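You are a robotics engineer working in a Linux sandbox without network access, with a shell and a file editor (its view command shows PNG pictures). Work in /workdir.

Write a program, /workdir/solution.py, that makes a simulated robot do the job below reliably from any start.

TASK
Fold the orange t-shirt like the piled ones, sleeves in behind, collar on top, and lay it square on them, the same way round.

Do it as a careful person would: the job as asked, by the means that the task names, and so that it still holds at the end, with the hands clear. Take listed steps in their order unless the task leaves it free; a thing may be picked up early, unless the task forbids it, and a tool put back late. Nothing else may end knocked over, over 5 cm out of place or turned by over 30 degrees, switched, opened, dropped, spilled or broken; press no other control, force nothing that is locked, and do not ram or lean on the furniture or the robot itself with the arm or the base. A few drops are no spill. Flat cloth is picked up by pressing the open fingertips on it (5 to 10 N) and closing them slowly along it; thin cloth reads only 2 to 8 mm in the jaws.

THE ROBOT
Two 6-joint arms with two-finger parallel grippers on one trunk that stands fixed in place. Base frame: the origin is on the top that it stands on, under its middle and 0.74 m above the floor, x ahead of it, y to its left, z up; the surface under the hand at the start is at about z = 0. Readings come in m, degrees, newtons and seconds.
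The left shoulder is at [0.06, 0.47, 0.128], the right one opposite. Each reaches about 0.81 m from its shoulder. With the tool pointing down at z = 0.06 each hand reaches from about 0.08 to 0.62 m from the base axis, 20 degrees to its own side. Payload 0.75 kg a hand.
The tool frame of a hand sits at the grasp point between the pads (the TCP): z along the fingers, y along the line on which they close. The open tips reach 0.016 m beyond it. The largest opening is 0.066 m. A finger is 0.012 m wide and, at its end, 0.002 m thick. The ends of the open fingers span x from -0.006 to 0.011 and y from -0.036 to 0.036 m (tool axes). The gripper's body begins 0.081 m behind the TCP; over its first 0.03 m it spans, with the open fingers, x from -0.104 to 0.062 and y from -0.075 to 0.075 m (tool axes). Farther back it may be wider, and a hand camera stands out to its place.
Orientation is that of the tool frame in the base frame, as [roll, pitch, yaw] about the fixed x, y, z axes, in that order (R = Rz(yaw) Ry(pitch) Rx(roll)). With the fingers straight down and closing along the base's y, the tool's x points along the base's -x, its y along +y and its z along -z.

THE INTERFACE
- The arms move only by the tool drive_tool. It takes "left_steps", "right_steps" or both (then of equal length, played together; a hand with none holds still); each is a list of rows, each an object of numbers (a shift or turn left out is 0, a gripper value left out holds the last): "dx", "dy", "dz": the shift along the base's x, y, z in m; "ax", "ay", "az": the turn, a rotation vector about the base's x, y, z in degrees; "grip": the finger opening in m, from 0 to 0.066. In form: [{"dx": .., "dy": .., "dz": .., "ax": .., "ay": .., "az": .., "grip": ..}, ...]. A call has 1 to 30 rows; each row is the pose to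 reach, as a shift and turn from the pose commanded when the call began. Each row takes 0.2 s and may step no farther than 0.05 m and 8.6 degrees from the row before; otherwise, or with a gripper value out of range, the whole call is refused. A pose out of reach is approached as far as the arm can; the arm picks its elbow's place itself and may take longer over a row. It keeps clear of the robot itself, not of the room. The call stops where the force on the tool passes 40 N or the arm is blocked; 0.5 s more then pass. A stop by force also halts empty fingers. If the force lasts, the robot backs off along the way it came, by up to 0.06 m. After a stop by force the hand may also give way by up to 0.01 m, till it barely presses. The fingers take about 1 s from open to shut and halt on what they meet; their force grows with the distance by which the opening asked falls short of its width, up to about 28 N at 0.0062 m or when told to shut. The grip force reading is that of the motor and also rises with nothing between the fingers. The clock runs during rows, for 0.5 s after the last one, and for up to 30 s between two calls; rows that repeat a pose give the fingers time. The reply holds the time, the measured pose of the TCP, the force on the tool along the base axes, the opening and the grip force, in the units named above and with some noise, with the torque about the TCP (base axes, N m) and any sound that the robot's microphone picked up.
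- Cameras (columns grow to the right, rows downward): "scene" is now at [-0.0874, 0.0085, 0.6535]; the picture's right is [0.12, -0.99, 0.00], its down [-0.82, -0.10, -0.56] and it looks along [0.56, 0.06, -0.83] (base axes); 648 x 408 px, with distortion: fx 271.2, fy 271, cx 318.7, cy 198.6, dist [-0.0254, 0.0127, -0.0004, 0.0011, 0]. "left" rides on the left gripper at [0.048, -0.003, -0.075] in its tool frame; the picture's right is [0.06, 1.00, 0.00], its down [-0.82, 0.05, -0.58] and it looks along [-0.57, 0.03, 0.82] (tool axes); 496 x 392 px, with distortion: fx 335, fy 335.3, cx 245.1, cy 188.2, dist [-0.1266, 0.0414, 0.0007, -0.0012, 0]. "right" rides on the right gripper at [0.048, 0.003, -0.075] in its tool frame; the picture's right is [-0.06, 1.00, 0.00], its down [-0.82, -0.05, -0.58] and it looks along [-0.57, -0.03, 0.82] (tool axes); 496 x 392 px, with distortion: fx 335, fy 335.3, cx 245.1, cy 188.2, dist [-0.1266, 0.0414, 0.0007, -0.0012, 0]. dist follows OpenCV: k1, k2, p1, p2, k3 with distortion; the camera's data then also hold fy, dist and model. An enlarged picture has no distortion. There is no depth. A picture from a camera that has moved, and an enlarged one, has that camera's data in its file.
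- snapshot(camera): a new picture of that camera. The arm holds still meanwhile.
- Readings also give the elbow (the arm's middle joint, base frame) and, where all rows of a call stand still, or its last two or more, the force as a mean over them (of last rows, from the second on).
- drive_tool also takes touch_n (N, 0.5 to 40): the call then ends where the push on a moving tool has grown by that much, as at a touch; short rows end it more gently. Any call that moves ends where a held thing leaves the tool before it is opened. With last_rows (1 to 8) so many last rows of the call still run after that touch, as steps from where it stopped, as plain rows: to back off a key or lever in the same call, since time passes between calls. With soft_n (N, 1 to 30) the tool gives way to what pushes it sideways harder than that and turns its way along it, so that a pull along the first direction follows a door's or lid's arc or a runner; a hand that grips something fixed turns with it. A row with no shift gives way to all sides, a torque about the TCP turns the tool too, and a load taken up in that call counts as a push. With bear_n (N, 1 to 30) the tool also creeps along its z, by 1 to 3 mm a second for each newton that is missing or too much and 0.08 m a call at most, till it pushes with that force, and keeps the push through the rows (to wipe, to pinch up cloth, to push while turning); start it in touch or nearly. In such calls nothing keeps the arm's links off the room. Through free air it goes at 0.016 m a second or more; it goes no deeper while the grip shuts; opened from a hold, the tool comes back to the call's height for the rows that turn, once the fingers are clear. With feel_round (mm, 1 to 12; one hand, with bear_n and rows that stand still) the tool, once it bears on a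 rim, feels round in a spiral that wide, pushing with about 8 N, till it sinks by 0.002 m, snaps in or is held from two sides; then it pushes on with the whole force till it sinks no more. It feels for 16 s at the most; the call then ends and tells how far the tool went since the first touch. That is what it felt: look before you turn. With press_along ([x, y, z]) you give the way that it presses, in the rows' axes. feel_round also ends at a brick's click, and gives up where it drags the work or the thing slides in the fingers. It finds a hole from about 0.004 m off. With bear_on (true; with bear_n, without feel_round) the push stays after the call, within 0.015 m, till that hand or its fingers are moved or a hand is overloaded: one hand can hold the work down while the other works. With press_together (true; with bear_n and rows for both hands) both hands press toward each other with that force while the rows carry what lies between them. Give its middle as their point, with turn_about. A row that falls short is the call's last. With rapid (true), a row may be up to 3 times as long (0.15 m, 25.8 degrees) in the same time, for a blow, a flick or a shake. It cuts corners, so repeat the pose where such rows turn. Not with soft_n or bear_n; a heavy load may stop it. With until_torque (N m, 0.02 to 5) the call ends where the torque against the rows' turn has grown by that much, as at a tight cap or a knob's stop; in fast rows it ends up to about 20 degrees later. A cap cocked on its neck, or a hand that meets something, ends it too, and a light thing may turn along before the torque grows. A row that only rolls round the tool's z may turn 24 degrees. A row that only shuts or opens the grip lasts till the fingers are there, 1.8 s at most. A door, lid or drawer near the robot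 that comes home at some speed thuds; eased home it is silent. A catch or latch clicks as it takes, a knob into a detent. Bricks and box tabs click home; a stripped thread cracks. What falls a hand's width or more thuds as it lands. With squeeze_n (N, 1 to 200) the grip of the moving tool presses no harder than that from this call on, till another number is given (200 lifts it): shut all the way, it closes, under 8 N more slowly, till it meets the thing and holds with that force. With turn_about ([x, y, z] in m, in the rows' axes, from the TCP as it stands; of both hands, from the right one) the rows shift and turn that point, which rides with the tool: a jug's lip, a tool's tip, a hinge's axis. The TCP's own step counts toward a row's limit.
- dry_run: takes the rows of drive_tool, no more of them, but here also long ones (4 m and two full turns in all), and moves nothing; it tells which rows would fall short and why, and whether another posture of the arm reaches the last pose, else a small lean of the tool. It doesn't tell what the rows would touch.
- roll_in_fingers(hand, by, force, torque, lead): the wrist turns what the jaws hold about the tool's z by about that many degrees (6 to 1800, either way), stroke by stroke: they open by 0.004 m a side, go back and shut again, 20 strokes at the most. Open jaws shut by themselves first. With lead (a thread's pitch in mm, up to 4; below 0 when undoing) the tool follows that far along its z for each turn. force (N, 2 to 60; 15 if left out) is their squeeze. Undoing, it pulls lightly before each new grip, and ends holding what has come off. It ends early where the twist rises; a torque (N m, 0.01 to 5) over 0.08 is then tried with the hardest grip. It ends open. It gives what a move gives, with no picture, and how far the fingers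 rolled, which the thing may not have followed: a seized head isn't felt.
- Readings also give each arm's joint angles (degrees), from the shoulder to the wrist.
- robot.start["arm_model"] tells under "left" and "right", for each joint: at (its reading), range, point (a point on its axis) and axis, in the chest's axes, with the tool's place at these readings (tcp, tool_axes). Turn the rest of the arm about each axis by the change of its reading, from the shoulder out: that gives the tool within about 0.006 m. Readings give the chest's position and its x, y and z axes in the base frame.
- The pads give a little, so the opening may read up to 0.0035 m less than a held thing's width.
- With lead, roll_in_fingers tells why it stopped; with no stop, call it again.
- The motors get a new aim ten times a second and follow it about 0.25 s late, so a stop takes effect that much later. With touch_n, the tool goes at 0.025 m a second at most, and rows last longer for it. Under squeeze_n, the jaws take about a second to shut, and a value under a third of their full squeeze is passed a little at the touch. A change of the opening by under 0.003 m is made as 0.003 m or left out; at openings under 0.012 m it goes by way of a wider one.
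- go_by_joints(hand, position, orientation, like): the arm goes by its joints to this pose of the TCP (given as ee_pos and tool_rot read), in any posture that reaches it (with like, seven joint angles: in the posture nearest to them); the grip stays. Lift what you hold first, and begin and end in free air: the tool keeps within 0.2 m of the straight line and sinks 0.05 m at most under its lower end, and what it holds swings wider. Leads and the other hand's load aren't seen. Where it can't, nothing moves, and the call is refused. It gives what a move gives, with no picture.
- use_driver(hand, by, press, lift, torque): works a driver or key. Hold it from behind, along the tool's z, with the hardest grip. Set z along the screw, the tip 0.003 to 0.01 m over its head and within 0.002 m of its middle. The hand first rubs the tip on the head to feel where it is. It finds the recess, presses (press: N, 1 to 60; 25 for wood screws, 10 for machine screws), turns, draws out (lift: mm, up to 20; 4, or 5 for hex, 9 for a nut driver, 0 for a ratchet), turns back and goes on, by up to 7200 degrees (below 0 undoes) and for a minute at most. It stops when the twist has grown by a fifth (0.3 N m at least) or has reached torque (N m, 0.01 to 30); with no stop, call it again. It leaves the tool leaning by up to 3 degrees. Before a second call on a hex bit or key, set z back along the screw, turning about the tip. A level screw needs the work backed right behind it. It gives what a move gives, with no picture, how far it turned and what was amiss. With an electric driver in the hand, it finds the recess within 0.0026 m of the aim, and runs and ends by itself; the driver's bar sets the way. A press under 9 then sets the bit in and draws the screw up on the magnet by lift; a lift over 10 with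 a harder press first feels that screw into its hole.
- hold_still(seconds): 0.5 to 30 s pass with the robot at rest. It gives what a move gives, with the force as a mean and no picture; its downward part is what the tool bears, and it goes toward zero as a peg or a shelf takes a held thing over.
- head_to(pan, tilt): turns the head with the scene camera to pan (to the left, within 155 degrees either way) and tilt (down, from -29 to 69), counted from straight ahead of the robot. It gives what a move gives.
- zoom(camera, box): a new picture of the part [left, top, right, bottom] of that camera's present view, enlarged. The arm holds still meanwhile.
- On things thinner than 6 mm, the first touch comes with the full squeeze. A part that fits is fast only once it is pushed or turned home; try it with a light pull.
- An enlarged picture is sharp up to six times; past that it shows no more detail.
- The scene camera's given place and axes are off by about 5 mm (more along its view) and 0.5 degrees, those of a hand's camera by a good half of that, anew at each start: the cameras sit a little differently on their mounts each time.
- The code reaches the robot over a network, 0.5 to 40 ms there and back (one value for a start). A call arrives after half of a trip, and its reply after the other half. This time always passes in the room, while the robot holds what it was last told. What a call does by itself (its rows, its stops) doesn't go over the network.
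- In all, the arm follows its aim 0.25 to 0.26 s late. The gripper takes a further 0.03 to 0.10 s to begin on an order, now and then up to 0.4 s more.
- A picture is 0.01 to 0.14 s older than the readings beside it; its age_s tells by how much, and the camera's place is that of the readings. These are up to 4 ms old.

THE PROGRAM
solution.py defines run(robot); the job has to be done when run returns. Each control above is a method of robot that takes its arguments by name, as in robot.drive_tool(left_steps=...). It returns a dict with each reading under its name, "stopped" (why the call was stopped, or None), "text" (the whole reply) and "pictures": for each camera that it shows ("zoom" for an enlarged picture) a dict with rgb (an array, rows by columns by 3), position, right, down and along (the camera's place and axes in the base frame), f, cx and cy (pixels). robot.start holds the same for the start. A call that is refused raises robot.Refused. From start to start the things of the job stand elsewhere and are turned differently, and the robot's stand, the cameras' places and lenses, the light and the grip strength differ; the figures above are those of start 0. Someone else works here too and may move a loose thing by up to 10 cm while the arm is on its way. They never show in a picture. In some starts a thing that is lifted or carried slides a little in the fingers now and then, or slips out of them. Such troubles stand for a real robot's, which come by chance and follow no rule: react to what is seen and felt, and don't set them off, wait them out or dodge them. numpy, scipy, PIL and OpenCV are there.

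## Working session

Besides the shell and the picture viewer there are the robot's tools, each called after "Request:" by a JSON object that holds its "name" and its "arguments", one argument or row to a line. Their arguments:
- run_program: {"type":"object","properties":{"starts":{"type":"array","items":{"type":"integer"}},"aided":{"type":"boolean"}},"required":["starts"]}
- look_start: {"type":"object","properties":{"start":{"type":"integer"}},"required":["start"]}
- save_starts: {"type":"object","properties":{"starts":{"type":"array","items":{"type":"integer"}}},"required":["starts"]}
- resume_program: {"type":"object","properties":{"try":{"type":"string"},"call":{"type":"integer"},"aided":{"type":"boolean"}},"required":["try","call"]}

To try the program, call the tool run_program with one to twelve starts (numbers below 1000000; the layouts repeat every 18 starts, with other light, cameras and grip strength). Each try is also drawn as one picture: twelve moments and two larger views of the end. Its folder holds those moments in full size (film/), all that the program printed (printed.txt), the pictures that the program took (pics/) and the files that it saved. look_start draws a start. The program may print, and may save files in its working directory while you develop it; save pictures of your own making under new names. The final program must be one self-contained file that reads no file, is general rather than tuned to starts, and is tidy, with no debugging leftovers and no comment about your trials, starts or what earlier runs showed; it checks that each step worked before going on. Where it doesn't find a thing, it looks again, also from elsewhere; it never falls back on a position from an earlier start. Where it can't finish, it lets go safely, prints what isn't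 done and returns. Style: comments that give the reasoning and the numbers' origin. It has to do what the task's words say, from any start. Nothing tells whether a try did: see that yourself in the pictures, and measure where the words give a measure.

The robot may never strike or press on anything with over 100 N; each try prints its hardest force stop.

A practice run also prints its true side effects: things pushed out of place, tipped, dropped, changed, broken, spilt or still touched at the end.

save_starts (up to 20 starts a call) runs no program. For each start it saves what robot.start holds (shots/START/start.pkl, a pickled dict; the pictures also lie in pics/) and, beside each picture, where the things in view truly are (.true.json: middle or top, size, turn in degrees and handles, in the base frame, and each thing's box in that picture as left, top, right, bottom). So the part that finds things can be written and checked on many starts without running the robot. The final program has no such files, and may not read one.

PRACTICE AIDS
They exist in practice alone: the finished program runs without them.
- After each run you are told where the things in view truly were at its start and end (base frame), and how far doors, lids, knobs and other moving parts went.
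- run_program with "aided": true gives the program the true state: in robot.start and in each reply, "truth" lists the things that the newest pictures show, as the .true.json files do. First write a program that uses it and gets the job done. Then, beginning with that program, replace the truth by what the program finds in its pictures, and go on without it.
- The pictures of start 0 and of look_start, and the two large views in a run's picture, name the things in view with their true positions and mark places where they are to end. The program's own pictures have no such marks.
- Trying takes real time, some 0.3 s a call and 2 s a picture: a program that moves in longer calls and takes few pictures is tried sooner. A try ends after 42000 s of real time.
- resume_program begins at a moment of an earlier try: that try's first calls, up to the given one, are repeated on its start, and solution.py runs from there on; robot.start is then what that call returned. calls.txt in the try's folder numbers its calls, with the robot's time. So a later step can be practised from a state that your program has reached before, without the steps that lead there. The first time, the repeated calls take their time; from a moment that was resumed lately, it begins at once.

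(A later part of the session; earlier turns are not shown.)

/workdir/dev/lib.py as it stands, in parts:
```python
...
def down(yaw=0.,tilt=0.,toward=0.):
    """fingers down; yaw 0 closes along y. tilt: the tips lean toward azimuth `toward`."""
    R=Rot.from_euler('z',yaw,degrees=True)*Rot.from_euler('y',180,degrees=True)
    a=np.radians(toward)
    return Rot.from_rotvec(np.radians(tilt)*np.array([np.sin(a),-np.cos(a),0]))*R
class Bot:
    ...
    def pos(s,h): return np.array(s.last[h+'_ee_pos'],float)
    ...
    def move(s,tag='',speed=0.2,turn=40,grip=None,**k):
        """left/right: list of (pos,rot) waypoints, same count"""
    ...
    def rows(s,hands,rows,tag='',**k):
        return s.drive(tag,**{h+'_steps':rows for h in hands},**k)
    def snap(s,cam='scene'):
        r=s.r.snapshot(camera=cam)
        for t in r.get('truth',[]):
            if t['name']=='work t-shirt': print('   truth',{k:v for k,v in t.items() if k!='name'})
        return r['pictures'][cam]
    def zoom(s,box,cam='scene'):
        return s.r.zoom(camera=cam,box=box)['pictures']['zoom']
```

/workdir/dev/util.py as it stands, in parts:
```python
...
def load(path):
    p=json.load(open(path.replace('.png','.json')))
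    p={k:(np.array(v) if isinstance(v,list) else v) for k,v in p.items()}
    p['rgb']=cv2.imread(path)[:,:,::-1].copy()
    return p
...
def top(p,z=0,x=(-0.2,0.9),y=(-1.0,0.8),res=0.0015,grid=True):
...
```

View /workdir/view/a.png

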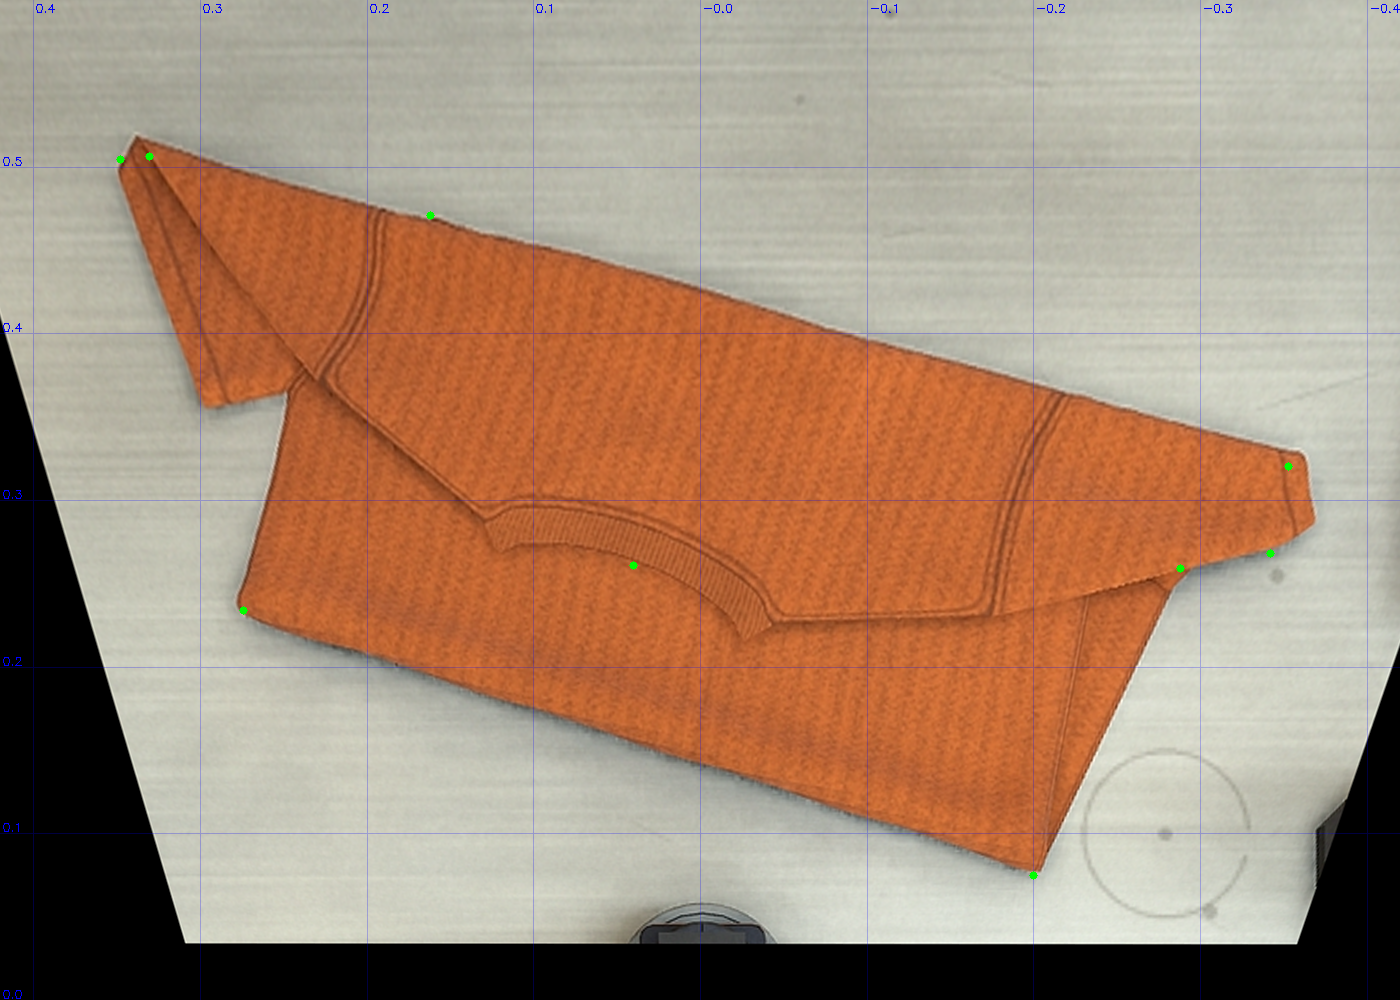

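```bash
cd /workdir/dev; cat >> lib.py <<'E'
SH={'left':np.array([0.06,0.47,0.128]),'right':np.array([0.06,-0.47,0.128])}
Z=np.array([0,0,1.])
HEM0=np.array([[0.471,0.162],[0.259,-0.288]])
MARK0=dict(SL=(0.370,0.228),SR=(0.231,-0.177),NL=(0.290,0.130),NR=(0.227,-0.045),EL=(0.515,0.340),ER=(0.287,-0.369),
  AL=(0.365,0.247),FL=(0.234,0.277),FR=(0.077,-0.203),HR=(0.259,-0.288),HL=(0.471,0.162))
def marks(t):
    h=np.array(t['own_corners'])[:2,:2]
    a=np.arctan2(*(h[0]-h[1])[::-1])-np.arctan2(*(HEM0[0]-HEM0[1])[::-1])
    R=np.array([[np.cos(a),-np.sin(a)],[np.sin(a),np.cos(a)]])
    T=lambda p:np.append(R@(np.array(p)-HEM0.mean(0))+h.mean(0),0)
    return {k:T(v) for k,v in MARK0.items()},np.degrees(a),T
def unit(a): a=np.radians(a); return np.array([np.cos(a),np.sin(a),0])
def azim(v): return float(np.degrees(np.arctan2(v[1],v[0])))
def shirt_truth(r): return [t for t in r['truth'] if t['name']=='work t-shirt'][0]
E
python3 -c "
from lib import *
from util import *
ims=[]
for i in range(18):
    t=json.load(open(f'../shots/{i}/pics/000_scene.true.json'))['things'][0]
    m,a,T=marks(t)
    d=lambda k,h:np.linalg.norm((m[k]-SH[h])[:2]).round(2)
    print(i,round(a-19),m['SR'][:2].round(2),'SR-left',d('SR','left'),'HR',m['HR'][:2].round(2),d('HR','left'),'HL-right',d('HL','right'))
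    s=pickle.load(open(f'../shots/{i}/start.pkl','rb')); p=s['pictures']['scene']
    im=top(p,x=(-0.15,0.95),y=(-1.0,0.9),res=0.004); cv2.putText(im,str(i),(30,40),0,0.9,(0,0,255),2); ims.append(im)
    print('    ',p['rgb'].shape,p['f'],p['position'],s['head pan, tilt'])
cv2.imwrite('../view/a.png',np.vstack([np.hstack(ims[i:i+3]) for i in range(0,18,3)]))
"
```

```text
0 -19 [ 0.23 -0.18] SR-left 0.67 HR [ 0.26 -0.29] 0.78 HL-right 0.75
     (408, 648, 3) 271.2 [-0.0874  0.0085  0.6535] [6.6, 55.9]
1 -10 [ 0.31 -0.21] SR-left 0.72 HR [ 0.36 -0.31] 0.84 HL-right 0.77
     (408, 648, 3) 269.9 [-0.0827 -0.0183  0.6617] [-13.3, 49.8]
2 4 [ 0.35 -0.15] SR-left 0.69 HR [ 0.42 -0.24] 0.8 HL-right 0.82
     (408, 648, 3) 256.4 [-0.0987  0.0207  0.645 ] [18.7, 63.0]
3 -16 [ 0.35 -0.25] SR-left 0.77 HR [ 0.39 -0.36] 0.89 HL-right 0.77
     (408, 648, 3) 278.5 [-0.0787  0.0024  0.6644] [1.7, 47.9]
4 -10 [ 0.33 -0.15] SR-left 0.68 HR [ 0.38 -0.26] 0.79 HL-right 0.83
     (408, 648, 3) 310.8 [-0.0881 -0.0023  0.6521] [-1.8, 57.0]
5 -5 [ 0.42 -0.01] SR-left 0.6 HR [ 0.47 -0.11] 0.71 HL-right 0.99
     (408, 648, 3) 277.4 [-0.1039  0.0251  0.6422] [24.1, 65.5]
6 -24 [ 0.3  -0.13] SR-left 0.64 HR [ 0.32 -0.24] 0.75 HL-right 0.83
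     (408, 648, 3) 298.1 [-0.0854  0.0058  0.6556] [4.5, 54.3]
7 -28 [ 0.26 -0.17] SR-left 0.67 HR [ 0.27 -0.29] 0.79 HL-right 0.77
     (408, 648, 3) 299.8 [-0.0881 -0.0209  0.6556] [-16.2, 54.3]
8 5 [ 0.44 -0.22] SR-left 0.79 HR [ 0.51 -0.31] 0.9 HL-right 0.8
     (408, 648, 3) 319.5 [-0.075  -0.0023  0.6707] [-1.5, 43.5]
9 0 [ 0.41 -0.14] SR-left 0.7 HR [ 0.47 -0.23] 0.81 HL-right 0.87
     (408, 648, 3) 305.7 [-0.0846  0.0053  0.6565] [4.1, 53.7]
10 -27 [ 0.26 -0.16] SR-left 0.66 HR [ 0.28 -0.27] 0.77 HL-right 0.78
     (408, 648, 3) 271.2 [-0.0821  0.0129  0.6609] [9.4, 50.3]
11 -17 [ 0.3  -0.21] SR-left 0.72 HR [ 0.34 -0.32] 0.84 HL-right 0.77
     (408, 648, 3) 332.2 [-0.0844 -0.0156  0.6586] [-11.7, 52.1]
12 -23 [ 0.28 -0.15] SR-left 0.65 HR [ 0.3  -0.26] 0.77 HL-right 0.8
     (408, 648, 3) 260.9 [-0.0792 -0.0054  0.6639] [-3.9, 48.2]
13 -31 [ 0.25 -0.19] SR-left 0.69 HR [ 0.26 -0.3 ] 0.8 HL-right 0.75
     (408, 648, 3) 312.1 [-0.0901 -0.0041  0.6501] [-3.4, 58.7]
14 -5 [ 0.34 -0.24] SR-left 0.76 HR [ 0.4  -0.34] 0.87 HL-right 0.76
     (408, 648, 3) 325.3 [-0.0987  0.0012  0.6421] [1.1, 65.6]
15 6 [ 0.39 -0.22] SR-left 0.76 HR [ 0.46 -0.31] 0.87 HL-right 0.77
     (408, 648, 3) 269.0 [-0.0962  0.0102  0.6449] [9.0, 63.1]
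16 -32 [ 0.25 -0.18] SR-left 0.68 HR [ 0.25 -0.29] 0.79 HL-right 0.76
     (408, 648, 3) 274.0 [-0.0875  0.0059  0.6531] [4.7, 56.3]
17 -6 [ 0.4  -0.22] SR-left 0.77 HR [ 0.45 -0.32] 0.88 HL-right 0.8
     (408, 648, 3) 348.1 [-0.0856 -0.0068  0.6554] [-5.3, 54.5]
```

View /workdir/view/a.png

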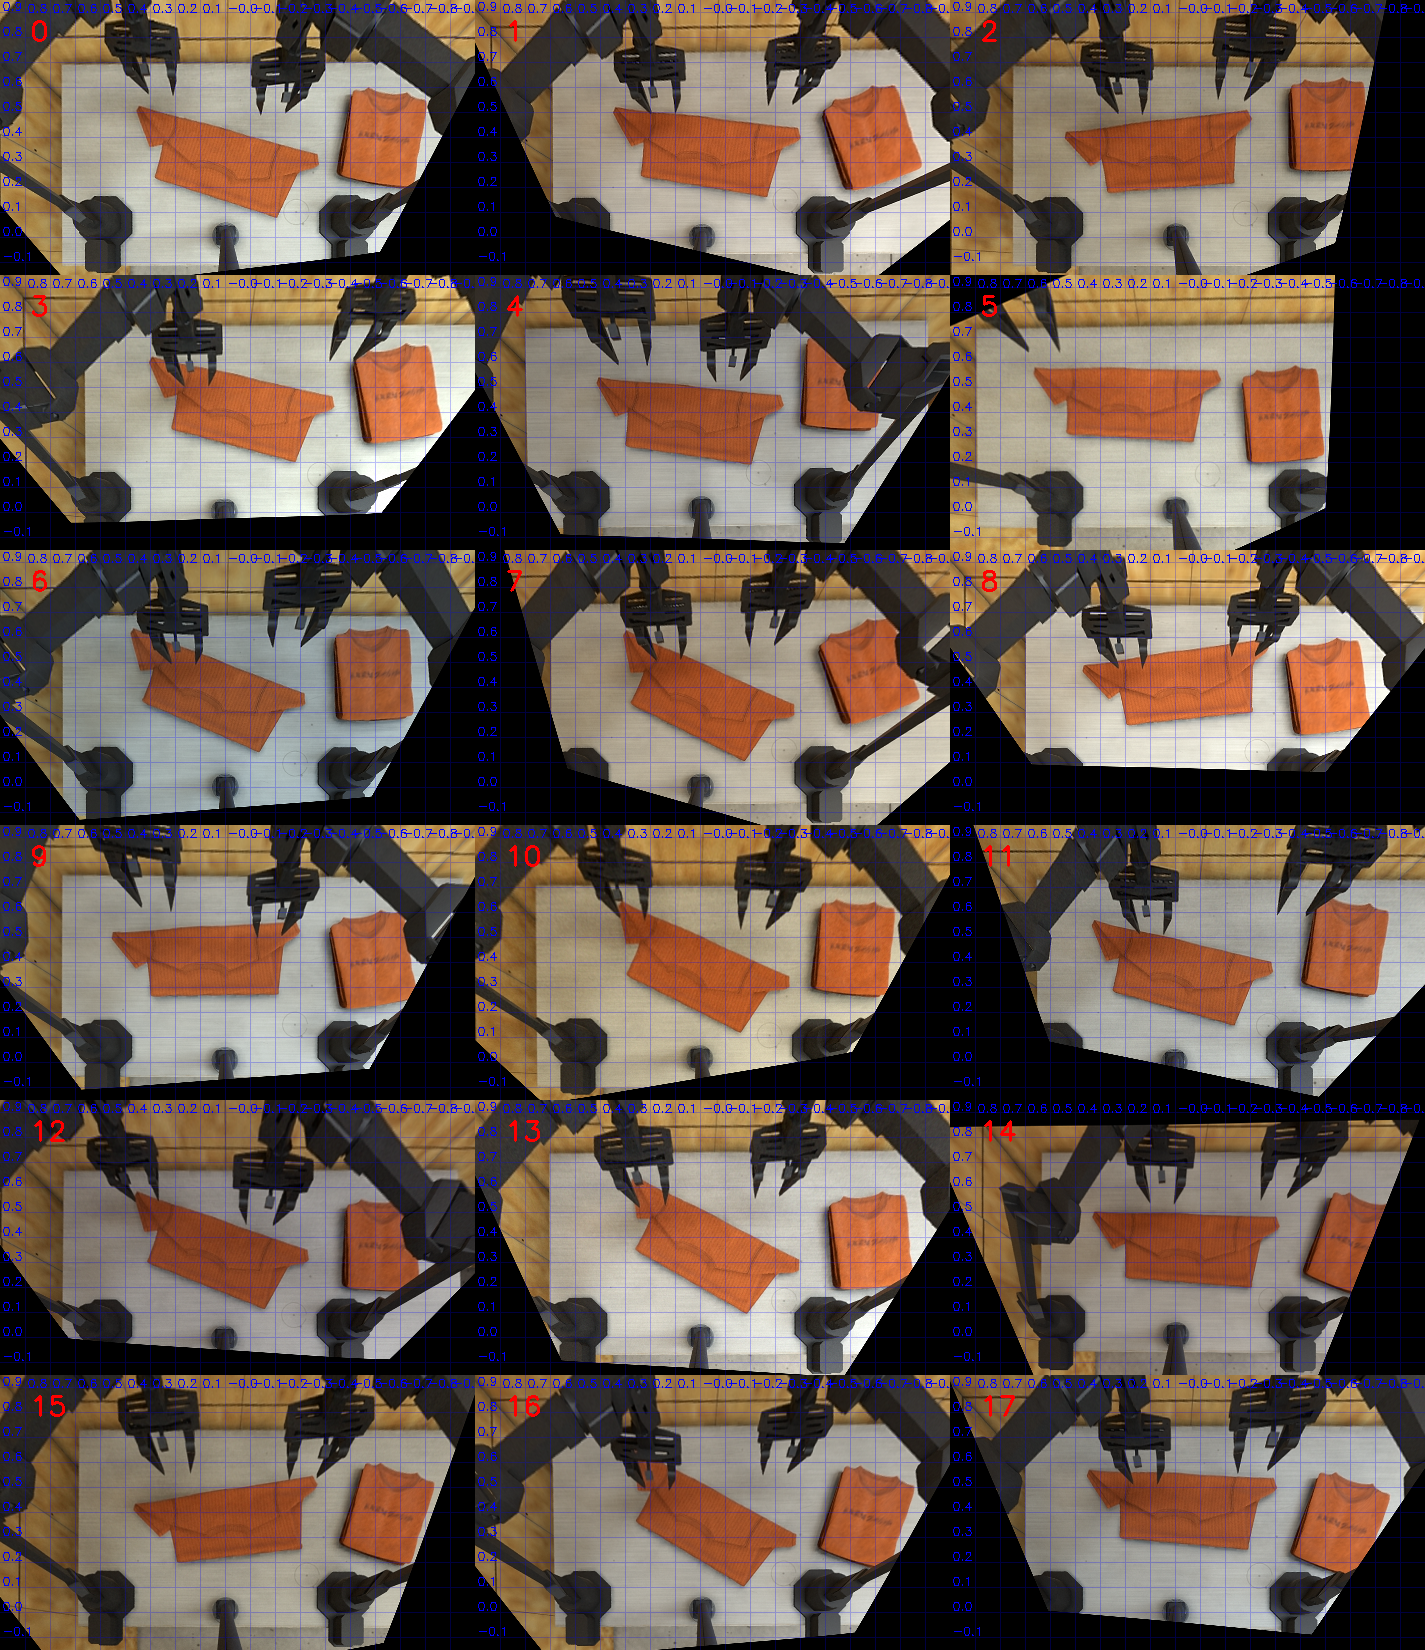

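```bash
cd /workdir; cat >> dev/lib.py <<'E'
import os
def start_no(): return int(os.getcwd().split('start')[-1].split('_')[0])
def lean(h,p,yaw,toward,reach=0.582,maxt=110):
    for t in np.arange(0,maxt,2.):
        R=down(yaw,t,toward)
        if np.linalg.norm(np.array(p)-R.apply([0,0,0.2])-SH[h])<=reach: return R
    return R
def pinch_rot(h,p,yaw):
    """lean about the closing axis only"""
    rad=azim(np.array(p)-SH[h]); tw=yaw if np.cos(np.radians(rad-yaw))>0 else yaw+180
    return lean(h,p,yaw,tw,maxt=52)
def pinch(b,G,w=0.04,press=5,n=3,top=0.012,pics=True):
    """G: hand->(tip point xy, R)"""
    tcp=lambda h,z:np.array([*G[h][0][:2],z])-G[h][1].apply([0,0,0.016])
    b.move('above',**{h:(tcp(h,0.06),G[h][1]) for h in G},grip=w,speed=0.24)
    b.move('near',**{h:(tcp(h,top+0.004),G[h][1]) for h in G})
    b.rows(G,[{}]*7,'bear',bear_n=press,press_along=[0,0,-1])
    if pics:
        for h in G: b.snap(h)
    b.rows(G,[dict(grip=float(g)) for g in np.linspace(w,0,n+1)[1:]],'close',bear_n=press,press_along=[0,0,-1])
    if pics:
        for h in G: b.snap(h)
E
cat > solution.py <<'E'
import sys; sys.path.insert(0,'/workdir/dev')
from lib import *
def run(robot):
    b=Bot(robot); n=start_no()
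    m,a,T=marks(shirt_truth(robot.start))
    robot.head_to(pan=0,tilt=50)
    e=m['FL']-m['FR']; e/=np.linalg.norm(e); inn=np.array([e[1],-e[0],0]); az=azim(inn); mid=(m['FL']+m['FR'])/2
    if n==1:
        pinch(b,{'left':(mid+0.15*e+0.015*inn,down(az-90)),'right':(mid-0.15*e+0.004*inn,down(az+90))},w=0.055,n=3,top=0.012)
        b.move('lift',**{h:(b.pos(h)+0.1*Z,None) for h in H})
        b.zoom([170,130,480,330])
        b.move('lift',**{h:(b.pos(h)+0.18*Z+0.08*inn,None) for h in H})
        b.zoom([170,100,480,330])
    if n==9:
        w=0.05; G={}
        for h,s,t in (('left',1,45),('right',-1,30)):
            R=down(az-90*s,t,az); y=R.apply([0,1,0]); y*=np.sign(y[2])
            G[h]=(mid+0.15*s*e-0.02*inn-R.apply([0,0,0.016])+y*w/2,R)
        b.move('above',**{h:(G[h][0]+0.05*Z,G[h][1]) for h in H},grip=w)
        b.move('near',**{h:(G[h][0]+0.004*Z,G[h][1]) for h in H})
        b.rows(H,[{}]*6,'bear',bear_n=3,press_along=[0,0,-1])
        b.snap('left');b.snap('right')
        b.rows(H,[dict(dx=float(inn[0]*d),dy=float(inn[1]*d)) for d in np.linspace(0.01,0.055,6)],'slide',bear_n=3,press_along=[0,0,-1])
        b.snap('left');b.snap('right');b.zoom([170,130,480,330])
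        b.rows(H,[dict(grip=0)],'close')
        b.snap('left');b.snap('right')
        b.move('lift',**{h:(b.pos(h)+0.1*Z,None) for h in H})
        b.zoom([170,130,480,330])
        b.move('lift',**{h:(b.pos(h)+0.18*Z+0.08*inn,None) for h in H})
        b.zoom([170,100,480,330])
    if n==6:
        p=T((0.243,-0.165)); yaw=a
        b.move('clear',right=([0.25,-0.42,0.2],down(0)))
        pinch(b,{'left':(p,pinch_rot('left',p,yaw))},w=0.04,n=2)
        b.move('lift',left=[(b.pos('left')+0.06*Z,None),(b.pos('left')+[0,0.14,0.14],down(yaw-30))])
        b.zoom([170,100,480,330])
        p=T((0.240,-0.270)); yaw=a-25
        pinch(b,{'right':(p,pinch_rot('right',p,yaw))},w=0.04,n=2,top=0.006)
        b.move('lift',right=(b.pos('right')+0.06*Z,None))
        def P(x,z,s=0.295,toward=0): return {h:(np.array([x,k*s,z]),lean(h,[x,k*s,z],-90,toward)) for h,k in zip(H,(1,-1))}
        def path(L): return {h:[q[h] for q in L] for h in H}
        b.move('spread',**path([P(0.35,0.25,0.27),P(0.42,0.38)])); b.snap()
        b.move('hang',**path([P(0.5,0.5),P(0.58,0.58)])); b.snap()
        b.move('lay',**path([P(0.56,0.5),P(0.45,0.36),P(0.3,0.2),P(0.17,0.1),P(0.13,0.08)])); b.snap()
        b.move('fold',**path([P(0.17,0.07),P(0.21,0.04)])); b.snap()
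        b.rows(H,[dict(grip=0.03)],'open')
        b.move('up',**path([P(0.22,0.1),P(0.2,0.3,0.36)])); b.snap(); b.zoom([140,100,510,350])
    if n==14:
        pl=T((0.378,0.212)); pr=T((0.243,-0.165))
        pinch(b,{'left':(pl,pinch_rot('left',pl,a-38)),'right':(pr,pinch_rot('right',pr,a))},w=0.04,n=1)
        def P(x,z,s=0.185,toward=0): return {h:(np.array([x,k*s,z]),lean(h,[x,k*s,z],0,toward)) for h,k in zip(H,(1,-1))}
        def path(L): return {h:[q[h] for q in L] for h in H}
        b.move('lift',**{h:(b.pos(h)+0.1*Z,None) for h in H})
        b.move('hang',**path([P(0.42,0.35),P(0.5,0.5),P(0.55,0.55)])); b.snap()
        b.move('lay',**path([P(0.5,0.5),P(0.3,0.25),P(0.12,0.06),P(0.10,0.035)])); b.snap()
        b.rows(H,[dict(grip=0.03)],'open')
        b.move('up',**path([P(0.12,0.1),P(0.25,0.3,0.45)])); b.snap(); b.zoom([140,100,510,350])
    if n==17:
        p=T((0.35,0.235)); yaw=a-15
        pinch(b,{'left':(p,pinch_rot('left',p,yaw))},w=0.05,n=2)
        q=b.pos('left')
        b.move('drag',left=[(q+[0,0.02,0.015],None),(q+[-0.05,0.2,0.015],None)])
        b.rows(['left'],[dict(grip=0.04)],'open')
        b.move('up',left=(b.pos('left')+0.15*Z,None),right=([0.25,-0.45,0.25],down())); b.snap(); b.zoom([100,100,470,350])
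E
```

```text
(no output)
```

Request:
{"name": "run_program", "arguments": {
  "starts": [1,9,6,14,17],
  "aided": true
}}

```text
start 1: the program ran to its end; ended at 16 s after 13 calls; force stops 0; side effects: work tee is still touched; picture: runs/005_start1/film.png
truly, at the start (base frame, m): work t-shirt middle [0.359, -0.02, 0.007], its own corners (two of the hem, then the upper outer ends) [[0.499, 0.163, 0.002], [0.356, -0.313, 0.002], [0.373, -0.365, 0.008], [0.509, 0.335, 0.018]], the middle of its top edge [0.309, 0.012, 0.01], 45% lying open
truly, at the end (base frame, m): work t-shirt middle [0.31, -0.014, 0.112], its own corners (two of the hem, then the upper outer ends) [[0.301, 0.16, 0.015], [0.245, -0.223, 0.057], [0.285, -0.291, 0.028], [0.268, 0.259, 0.007]], the middle of its top edge [0.357, 0.015, 0.012], 19% lying open
, 0.0736] [-178.2, -0.6, 80.7] F [2.2, -2.3, -0.9] w 0.055 0.1
     right [0.185, -0.1558, 0.0808] [179.3, 0.4, -99.7] F [0.1, -0.1, 0.8] w 0.055 0.1
[near] t=5.2 real=12 stop=None
     left [0.2454, 0.1373, 0.042] [179.4, 0.9, 80.1] F [0.3, -0.3, 0.3] w 0.055 0.1
     right [0.1841, -0.1565, 0.0323] [179.8, -0.1, -99.5] F [0.1, -0.2, 1.5] w 0.055 0.0
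[bear] t=7.1 real=66 stop=None
     left [0.2452, 0.1374, 0.0256] [179.4, 0.9, 80.1] F [0.5, 0.0, 1.2] w 0.055 0.1
     right [0.1845, -0.1555, 0.0192] [179.9, 0.1, -99.6] F [-1.3, -0.6, 6.5] w 0.0549 0.0
   truth {'centre': [0.359, -0.02, 0.007], 'corners': [[0.248, 0.239, 0.014], [0.163, -0.252, 0.012], [0.426, -0.369, 0.007], [0.505, 0.352, 0.002]], 'top_z': 0.03, 'own_corners': [[0.499, 0.163, 0.002], [0.356, -0.313, 0.002], [0.373, -0.365, 0.008], [0.509, 0.335, 0.018]], 'lies_open': 0.45, 'neck': [0.309, 0.012, 0.01]}
   truth {'centre': [0.359, -0.02, 0.007], 'corners': [[0.248, 0.239, 0.014], [0.162, -0.252, 0.012], [0.426, -0.369, 0.007], [0.505, 0.352, 0.002]], 'top_z': 0.03, 'own_corners': [[0.499, 0.163, 0.002], [0.356, -0.313, 0.002], [0.373, -0.365, 0.008], [0.509, 0.335, 0.018]], 'lies_open': 0.45, 'neck': [0.309, 0.012, 0.01]}
[close] t=13.7 real=265 stop=None
     left [0.2448, 0.1366, 0.021] [179.3, 1.2, 79.9] F [-0.1, 0.0, 5.1] w 0.0044 17.4
     right [0.1844, -0.1552, 0.0187] [-179.9, 0.1, -99.5] F [-0.2, -0.6, 6.4] w 0.0038 8.3
   truth {'centre': [0.349, -0.022, 0.007], 'corners': [[0.241, 0.234, 0.014], [0.147, -0.242, 0.012], [0.411, -0.369, 0.007], [0.506, 0.343, 0.002]], 'top_z': 0.029, 'own_corners': [[0.492, 0.156, 0.002], [0.339, -0.313, 0.002], [0.357, -0.366, 0.006], [0.508, 0.325, 0.019]], 'lies_open': 0.44, 'neck': [0.298, 0.011, 0.01]}
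   truth {'centre': [0.349, -0.022, 0.007], 'corners': [[0.241, 0.234, 0.014], [0.147, -0.242, 0.012], [0.411, -0.369, 0.007], [0.506, 0.343, 0.002]], 'top_z': 0.029, 'own_corners': [[0.492, 0.156, 0.002], [0.339, -0.313, 0.002], [0.357, -0.366, 0.006], [0.508, 0.325, 0.019]], 'lies_open': 0.44, 'neck': [0.298, 0.011, 0.01]}
[lift] t=14.8 real=300 stop=None
     left [0.2439, 0.138, 0.1084] [-179.4, -0.3, 79.8] F [-0.1, -0.7, -1.8] w 0.0042 17.3
     right [0.1829, -0.1583, 0.1083] [179.7, -1.4, -99.4] F [0.0, 0.4, -1.6] w 0.0037 8.4
[lift] t=16.3 real=336 stop=None
     left [0.3237, 0.1223, 0.2941] [179.9, 0.5, 79.9] F [-1.6, 1.7, -2.2] w 0.0042 16.3
     right [0.2626, -0.1714, 0.2909] [179.7, -0.5, -99.6] F [-0.4, -0.9, -2.4] w 0.0037 8.3

start 9: the program ran to its end; ended at 13 s after 17 calls; force stops 0; side effects: work tee is still touched; picture: runs/005_start9/film.png
truly, at the start (base frame, m): work t-shirt middle [0.416, 0.057, 0.007], its own corners (two of the hem, then the upper outer ends) [[0.519, 0.263, 0.002], [0.469, -0.231, 0.002], [0.495, -0.279, 0.008], [0.497, 0.433, 0.018]], the middle of its top edge [0.362, 0.079, 0.01], 46% lying open
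truly, at the end (base frame, m): work t-shirt middle [0.421, 0.057, 0.147], its own corners (two of the hem, then the upper outer ends) [[0.459, 0.244, 0.084], [0.435, -0.156, 0.118], [0.422, -0.229, 0.002], [0.375, 0.264, 0.032]], the middle of its top edge [0.474, 0.086, 0.003], 23% lying open
n': 0.46, 'neck': [0.362, 0.079, 0.01]}
   truth {'centre': [0.416, 0.057, 0.007], 'corners': [[0.49, 0.45, 0.002], [0.258, 0.289, 0.014], [0.266, -0.209, 0.01], [0.548, -0.273, 0.007]], 'top_z': 0.03, 'own_corners': [[0.519, 0.263, 0.002], [0.469, -0.231, 0.002], [0.495, -0.279, 0.008], [0.497, 0.433, 0.018]], 'lies_open': 0.46, 'neck': [0.362, 0.079, 0.01]}
[slide] t=9.0 real=123 stop=None
     left [0.2978, 0.1912, 0.0275] [134.8, 0.0, 90.5] F [-0.8, 1.2, 5.4] w 0.0496 0.1
     right [0.3118, -0.1102, 0.0304] [-149.6, 0.5, -87.9] F [-0.7, -1.7, 0.8] w 0.05 0.7
   truth {'centre': [0.42, 0.058, 0.008], 'corners': [[0.49, 0.449, 0.002], [0.279, 0.275, 0.006], [0.269, -0.196, 0.015], [0.547, -0.273, 0.007]], 'top_z': 0.038, 'own_corners': [[0.52, 0.263, 0.002], [0.468, -0.231, 0.002], [0.494, -0.279, 0.008], [0.497, 0.433, 0.018]], 'lies_open': 0.42, 'neck': [0.365, 0.08, 0.01]}
   truth {'centre': [0.42, 0.058, 0.008], 'corners': [[0.49, 0.449, 0.002], [0.279, 0.275, 0.006], [0.269, -0.196, 0.015], [0.547, -0.273, 0.007]], 'top_z': 0.038, 'own_corners': [[0.52, 0.263, 0.002], [0.468, -0.231, 0.002], [0.494, -0.279, 0.008], [0.497, 0.433, 0.018]], 'lies_open': 0.42, 'neck': [0.365, 0.08, 0.01]}
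[close] t=10.5 real=165 stop=None
     left [0.2998, 0.1917, 0.0264] [134.6, -0.2, 90.6] F [-0.8, 0.3, 1.1] w 0.0055 25.9
     right [0.313, -0.1096, 0.0309] [-149.5, 0.6, -87.8] F [-0.9, -1.6, 0.2] w 0.0042 26.0
   truth {'centre': [0.421, 0.058, 0.009], 'corners': [[0.49, 0.449, 0.002], [0.368, 0.351, 0.003], [0.279, -0.185, 0.022], [0.547, -0.272, 0.007]], 'top_z': 0.048, 'own_corners': [[0.52, 0.262, 0.002], [0.466, -0.23, 0.002], [0.494, -0.278, 0.007], [0.497, 0.432, 0.018]], 'lies_open': 0.41, 'neck': [0.365, 0.08, 0.01]}
   truth {'centre': [0.421, 0.058, 0.009], 'corners': [[0.49, 0.449, 0.002], [0.368, 0.351, 0.003], [0.279, -0.185, 0.022], [0.547, -0.272, 0.007]], 'top_z': 0.048, 'own_corners': [[0.52, 0.262, 0.002], [0.466, -0.23, 0.002], [0.494, -0.278, 0.007], [0.497, 0.432, 0.018]], 'lies_open': 0.41, 'neck': [0.365, 0.08, 0.01]}
[lift] t=11.8 real=207 stop=None
     left [0.2994, 0.1938, 0.1169] [135.1, -1.3, 90.4] F [0.5, -0.6, -2.4] w 0.0054 26.1
     right [0.3131, -0.1077, 0.1172] [-150.1, -0.4, -87.6] F [-0.3, 0.1, -3.1] w 0.0042 26.1
[lift] t=13.4 real=247 stop=None
     left [0.3808, 0.1939, 0.3005] [135.0, -0.2, 90.5] F [-0.8, 1.1, -1.8] w 0.0054 25.9
     right [0.3953, -0.102, 0.3057] [-149.7, 0.6, -88.0] F [-1.4, -3.2, -2.7] w 0.0042 26.4

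start 6: the program ran to its end; ended at 36 s after 29 calls; force stops 0; side effects: none; picture: runs/005_start6/film.png
truly, at the start (base frame, m): work t-shirt middle [0.389, 0.047, 0.007], its own corners (two of the hem, then the upper outer ends) [[0.567, 0.191, 0.002], [0.317, -0.238, 0.002], [0.321, -0.292, 0.008], [0.618, 0.356, 0.018]], the middle of its top edge [0.348, 0.089, 0.01], 46% lying open
truly, at the end (base frame, m): work t-shirt middle [0.368, 0.307, 0.019], its own corners (two of the hem, then the upper outer ends) [[0.533, 0.244, 0.002], [0.384, 0.327, 0.009], [0.257, 0.316, 0.008], [0.679, 0.257, 0.014]], the middle of its top edge [0.337, 0.351, 0.035], 25% lying open; folded work t-shirt middle [0.442, -0.564, 0.029], turned -86.0 degrees; folded work t-shirt middle [0.458, -0.567, 0.009], turned -89.0 degrees
], 'top_z': 0.394, 'own_corners': [[0.542, 0.184, 0.012], [0.405, 0.334, 0.272], [0.355, 0.312, 0.242], [0.621, 0.342, 0.016]], 'lies_open': 0.11, 'neck': [0.431, 0.326, 0.184]}
[hang] t=25.6 real=489 stop=None
     left [0.5845, 0.2924, 0.5724] [91.2, -0.9, 89.5] F [-2.8, 1.2, -5.0] w 0.0042 33.6
     right [0.5835, -0.2941, 0.5773] [90.4, -0.2, 90.7] F [-1.7, -0.8, -2.0] w 0.0 25.5
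   truth {'centre': [0.621, 0.295, 0.368], 'corners': [[0.619, 0.397, 0.428], [0.531, 0.337, 0.481], [0.603, 0.197, 0.5], [0.701, 0.257, 0.265]], 'top_z': 0.583, 'own_corners': [[0.695, 0.244, 0.181], [0.593, 0.333, 0.473], [0.551, 0.31, 0.434], [0.689, 0.315, 0.039]], 'lies_open': 0.08, 'neck': [0.619, 0.32, 0.399]}
[lay] t=30.8 real=589 stop=None
     left [0.1252, 0.3005, 0.0925] [178.2, -1.0, 90.8] F [1.6, -1.1, 0.8] w 0.0038 33.0
     right [0.1271, -0.2994, 0.0893] [179.0, 0.9, 89.9] F [0.9, 1.8, 1.2] w 0.0 25.5
   truth {'centre': [0.358, 0.308, 0.025], 'corners': [[0.563, 0.431, 0.013], [0.114, 0.325, 0.067], [0.183, 0.222, 0.012], [0.678, 0.258, 0.016]], 'top_z': 0.09, 'own_corners': [[0.533, 0.244, 0.002], [0.381, 0.327, 0.009], [0.243, 0.312, 0.008], [0.678, 0.258, 0.016]], 'lies_open': 0.25, 'neck': [0.327, 0.348, 0.048]}
[fold] t=32.2 real=621 stop=None
     left [0.2037, 0.298, 0.0389] [-179.7, 0.1, 89.9] F [-1.9, 0.6, 3.8] w 0.0038 33.0
     right [0.2053, -0.2998, 0.0374] [180.0, 0.4, 90.1] F [-0.9, -1.5, -0.1] w 0.0 25.7
   truth {'centre': [0.369, 0.307, 0.018], 'corners': [[0.565, 0.431, 0.009], [0.165, 0.349, 0.02], [0.203, 0.211, 0.013], [0.679, 0.257, 0.014]], 'top_z': 0.063, 'own_corners': [[0.533, 0.244, 0.002], [0.384, 0.327, 0.009], [0.255, 0.315, 0.007], [0.679, 0.257, 0.014]], 'lies_open': 0.25, 'neck': [0.337, 0.351, 0.034]}
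[open] t=33.4 real=651 stop=None
     left [0.2048, 0.2974, 0.0385] [-179.6, 0.2, 90.1] F [-1.8, 1.7, 2.7] w 0.0293 0.1
     right [0.2063, -0.2993, 0.0375] [-179.9, 0.3, 90.2] F [-0.9, -1.7, 0.1] w 0.03 0.0
[up] t=35.5 real=682 stop=None
     left [0.2047, 0.3548, 0.2966] [-180.0, 0.1, 90.2] F [0.6, 0.0, -1.4] w 0.0296 0.1
     right [0.2036, -0.3554, 0.2958] [-179.5, 0.1, 89.7] F [-0.5, 0.9, -1.3] w 0.03 0.1
   truth {'centre': [0.368, 0.307, 0.019], 'corners': [[0.566, 0.431, 0.009], [0.136, 0.336, 0.013], [0.208, 0.207, 0.011], [0.679, 0.257, 0.014]], 'top_z': 0.064, 'own_corners': [[0.533, 0.244, 0.002], [0.384, 0.327, 0.009], [0.257, 0.316, 0.008], [0.679, 0.257, 0.014]], 'lies_open': 0.25, 'neck': [0.337, 0.351, 0.035]}

start 14: the program ran to its end; ended at 21 s after 18 calls; force stops 0; side effects: none; picture: runs/005_start14/film.png
truly, at the start (base frame, m): work t-shirt middle [0.371, -0.044, 0.007], its own corners (two of the hem, then the upper outer ends) [[0.493, 0.151, 0.002], [0.396, -0.337, 0.002], [0.418, -0.386, 0.008], [0.486, 0.323, 0.018]], the middle of its top edge [0.318, -0.018, 0.01], 45% lying open
truly, at the end (base frame, m): work t-shirt middle [0.338, -0.006, 0.007], its own corners (two of the hem, then the upper outer ends) [[0.558, 0.184, 0.002], [0.515, -0.27, 0.002], [0.197, -0.194, 0.001], [0.22, 0.221, 0.001]], the middle of its top edge [0.059, -0.003, 0.002], 74% lying open; folded work t-shirt middle [0.363, -0.674, 0.029], turned -109.0 degrees; folded work t-shirt middle [0.374, -0.676, 0.009], turned -111.0 degrees
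'own_corners': [[0.493, 0.15, 0.002], [0.391, -0.331, 0.002], [0.384, -0.372, 0.006], [0.458, 0.319, 0.022]], 'lies_open': 0.44, 'neck': [0.322, -0.018, 0.011]}
   truth {'centre': [0.369, -0.044, 0.007], 'corners': [[0.236, 0.202, 0.014], [0.198, -0.295, 0.009], [0.45, -0.375, 0.013], [0.473, 0.338, 0.011]], 'top_z': 0.029, 'own_corners': [[0.493, 0.15, 0.002], [0.391, -0.331, 0.002], [0.384, -0.372, 0.006], [0.458, 0.319, 0.022]], 'lies_open': 0.44, 'neck': [0.322, -0.018, 0.011]}
[lift] t=8.6 real=186 stop=None
     left [0.3852, 0.1762, 0.1009] [-179.8, -0.4, 155.7] F [0.6, -1.2, -1.9] w 0.003 32.8
     right [0.3445, -0.2204, 0.11] [-179.4, -1.6, -165.2] F [0.3, 1.0, -1.9] w 0.003 33.1
[hang] t=12.6 real=306 stop=None
     left [0.5604, 0.1782, 0.556] [16.9, 87.5, 16.1] F [-3.2, 3.5, -3.4] w 0.003 32.9
     right [0.5557, -0.1784, 0.5489] [-8.2, 87.8, -7.1] F [-1.4, -1.5, -2.5] w 0.003 33.3
   truth {'centre': [0.578, -0.008, 0.312], 'corners': [[0.63, 0.267, 0.38], [0.526, 0.206, 0.001], [0.501, -0.27, 0.002], [0.584, -0.247, 0.133]], 'top_z': 0.567, 'own_corners': [[0.56, 0.184, 0.002], [0.501, -0.27, 0.002], [0.547, -0.182, 0.415], [0.555, 0.22, 0.419]], 'lies_open': 0.2, 'neck': [0.547, 0.0, 0.487]}
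[lay] t=17.1 real=381 stop=None
     left [0.0961, 0.1909, 0.0496] [179.7, 1.6, -179.4] F [0.7, -0.5, 2.2] w 0.003 33.2
     right [0.0985, -0.191, 0.05] [-179.5, 1.5, 179.5] F [0.1, 0.8, 0.3] w 0.003 32.5
   truth {'centre': [0.338, -0.006, 0.009], 'corners': [[0.572, 0.222, 0.018], [0.098, 0.212, 0.028], [0.09, -0.194, 0.041], [0.608, -0.258, 0.002]], 'top_z': 0.045, 'own_corners': [[0.558, 0.184, 0.002], [0.515, -0.27, 0.002], [0.197, -0.194, 0.001], [0.22, 0.221, 0.001]], 'lies_open': 0.73, 'neck': [0.069, -0.002, 0.012]}
[open] t=18.3 real=397 stop=None
     left [0.096, 0.1916, 0.0479] [179.5, 1.6, -179.3] F [-0.8, 0.0, 1.9] w 0.03 0.1
     right [0.0985, -0.1913, 0.0481] [-179.3, 1.5, 179.5] F [0.8, 0.7, 0.4] w 0.03 0.0
[up] t=21.0 real=402 stop=None
     left [0.2478, 0.4492, 0.2947] [179.9, -0.5, -179.8] F [-1.0, 1.2, -2.0] w 0.03 0.2
     right [0.2493, -0.4473, 0.2958] [179.9, -0.4, -179.9] F [-1.5, 0.3, -1.1] w 0.03 0.2
   truth {'centre': [0.338, -0.006, 0.007], 'corners': [[0.572, 0.222, 0.018], [0.094, 0.212, 0.003], [0.084, -0.205, 0.012], [0.608, -0.258, 0.002]], 'top_z': 0.03, 'own_corners': [[0.558, 0.184, 0.002], [0.515, -0.27, 0.002], [0.197, -0.194, 0.001], [0.22, 0.221, 0.001]], 'lies_open': 0.74, 'neck': [0.059, -0.003, 0.002]}

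start 17: the program ran to its end; ended at 17 s after 12 calls; force stops 0; side effects: none; picture: runs/005_start17/film.png
truly, at the start (base frame, m): work t-shirt middle [0.428, -0.031, 0.007], its own corners (two of the hem, then the upper outer ends) [[0.553, 0.163, 0.002], [0.449, -0.323, 0.002], [0.47, -0.373, 0.008], [0.549, 0.335, 0.018]], the middle of its top edge [0.376, -0.003, 0.01], 45% lying open
truly, at the end (base frame, m): work t-shirt middle [0.398, 0.187, 0.007], its own corners (two of the hem, then the upper outer ends) [[0.507, 0.391, 0.002], [0.447, -0.099, 0.002], [0.473, -0.147, 0.008], [0.452, 0.554, 0.013]], the middle of its top edge [0.345, 0.212, 0.01], 44% lying open; folded work t-shirt middle [0.344, -0.62, 0.029], turned -108.0 degrees; folded work t-shirt middle [0.355, -0.623, 0.009], turned -111.0 degrees
[above] t=2.6 real=5 stop=None
     left [0.417, 0.206, 0.0795] [-179.6, 0.0, 178.4] F [0.6, -0.6, 0.6] w 0.0502 0.0
     right [0.3058, -0.1749, 0.2778] [-179.6, -0.5, -179.8] F [0.3, 0.0, -0.5] w 0.0661 0.1
[near] t=3.6 real=7 stop=None
     left [0.4168, 0.2069, 0.0349] [-179.6, 0.1, 178.1] F [0.2, -0.9, 0.5] w 0.0502 0.0
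     right [0.3058, -0.1749, 0.2778] [-179.6, -0.5, -179.8] F [0.4, -0.8, -0.2] w 0.0661 0.1
[bear] t=5.5 real=54 stop=None
     left [0.4175, 0.2063, 0.0186] [-179.4, 0.5, 177.9] F [-1.0, 0.1, 8.2] w 0.0498 0.1
     right [0.3059, -0.1748, 0.2778] [-179.6, -0.6, -179.8] F [0.3, 0.3, -0.2] w 0.0661 0.0
   truth {'centre': [0.428, -0.031, 0.007], 'corners': [[0.298, 0.219, 0.014], [0.249, -0.279, 0.01], [0.522, -0.373, 0.007], [0.543, 0.351, 0.002]], 'top_z': 0.03, 'own_corners': [[0.553, 0.163, 0.002], [0.449, -0.323, 0.002], [0.47, -0.373, 0.008], [0.549, 0.334, 0.018]], 'lies_open': 0.45, 'neck': [0.376, -0.003, 0.01]}
[close] t=11.7 real=246 stop=None
     left [0.4144, 0.202, 0.019] [-179.1, 0.4, 177.3] F [0.6, -2.6, 6.8] w 0.0049 5.4
     right [0.3059, -0.1748, 0.2777] [-179.6, -0.6, -179.8] F [-0.6, -0.5, 0.0] w 0.0661 0.1
   truth {'centre': [0.425, -0.019, 0.007], 'corners': [[0.306, 0.233, 0.013], [0.249, -0.265, 0.01], [0.523, -0.359, 0.007], [0.506, 0.352, 0.006]], 'top_z': 0.029, 'own_corners': [[0.55, 0.177, 0.002], [0.448, -0.31, 0.002], [0.47, -0.36, 0.008], [0.512, 0.345, 0.014]], 'lies_open': 0.44, 'neck': [0.374, 0.01, 0.01]}
[drag] t=13.4 real=291 stop=None
     left [0.3669, 0.4071, 0.0316] [-179.5, -0.5, 177.8] F [3.0, -1.5, -1.2] w 0.0046 4.3
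     right [0.3059, -0.1747, 0.2777] [-179.6, -0.6, -179.8] F [0.9, -0.6, 0.2] w 0.0661 0.0
[open] t=14.6 real=311 stop=None
     left [0.3659, 0.4076, 0.0315] [-179.6, -0.7, 177.6] F [1.1, -0.2, -1.4] w 0.0395 0.2
     right [0.3059, -0.1747, 0.2777] [-179.6, -0.6, -179.8] F [-0.1, 0.1, -0.2] w 0.0661 0.1
[up] t=16.7 real=319 stop=None
     left [0.3649, 0.4068, 0.1774] [-179.7, -1.3, 177.7] F [0.8, -0.7, -2.1] w 0.0395 0.1
     right [0.2503, -0.4519, 0.255] [179.6, 0.3, 179.9] F [1.8, 0.4, 1.2] w 0.0661 0.0
   truth {'centre': [0.398, 0.187, 0.007], 'corners': [[0.452, 0.554, 0.013], [0.254, 0.427, 0.013], [0.244, -0.073, 0.01], [0.526, -0.142, 0.007]], 'top_z': 0.03, 'own_corners': [[0.507, 0.391, 0.002], [0.447, -0.099, 0.002], [0.473, -0.147, 0.008], [0.452, 0.554, 0.013]], 'lies_open': 0.44, 'neck': [0.345, 0.212, 0.01]}
```

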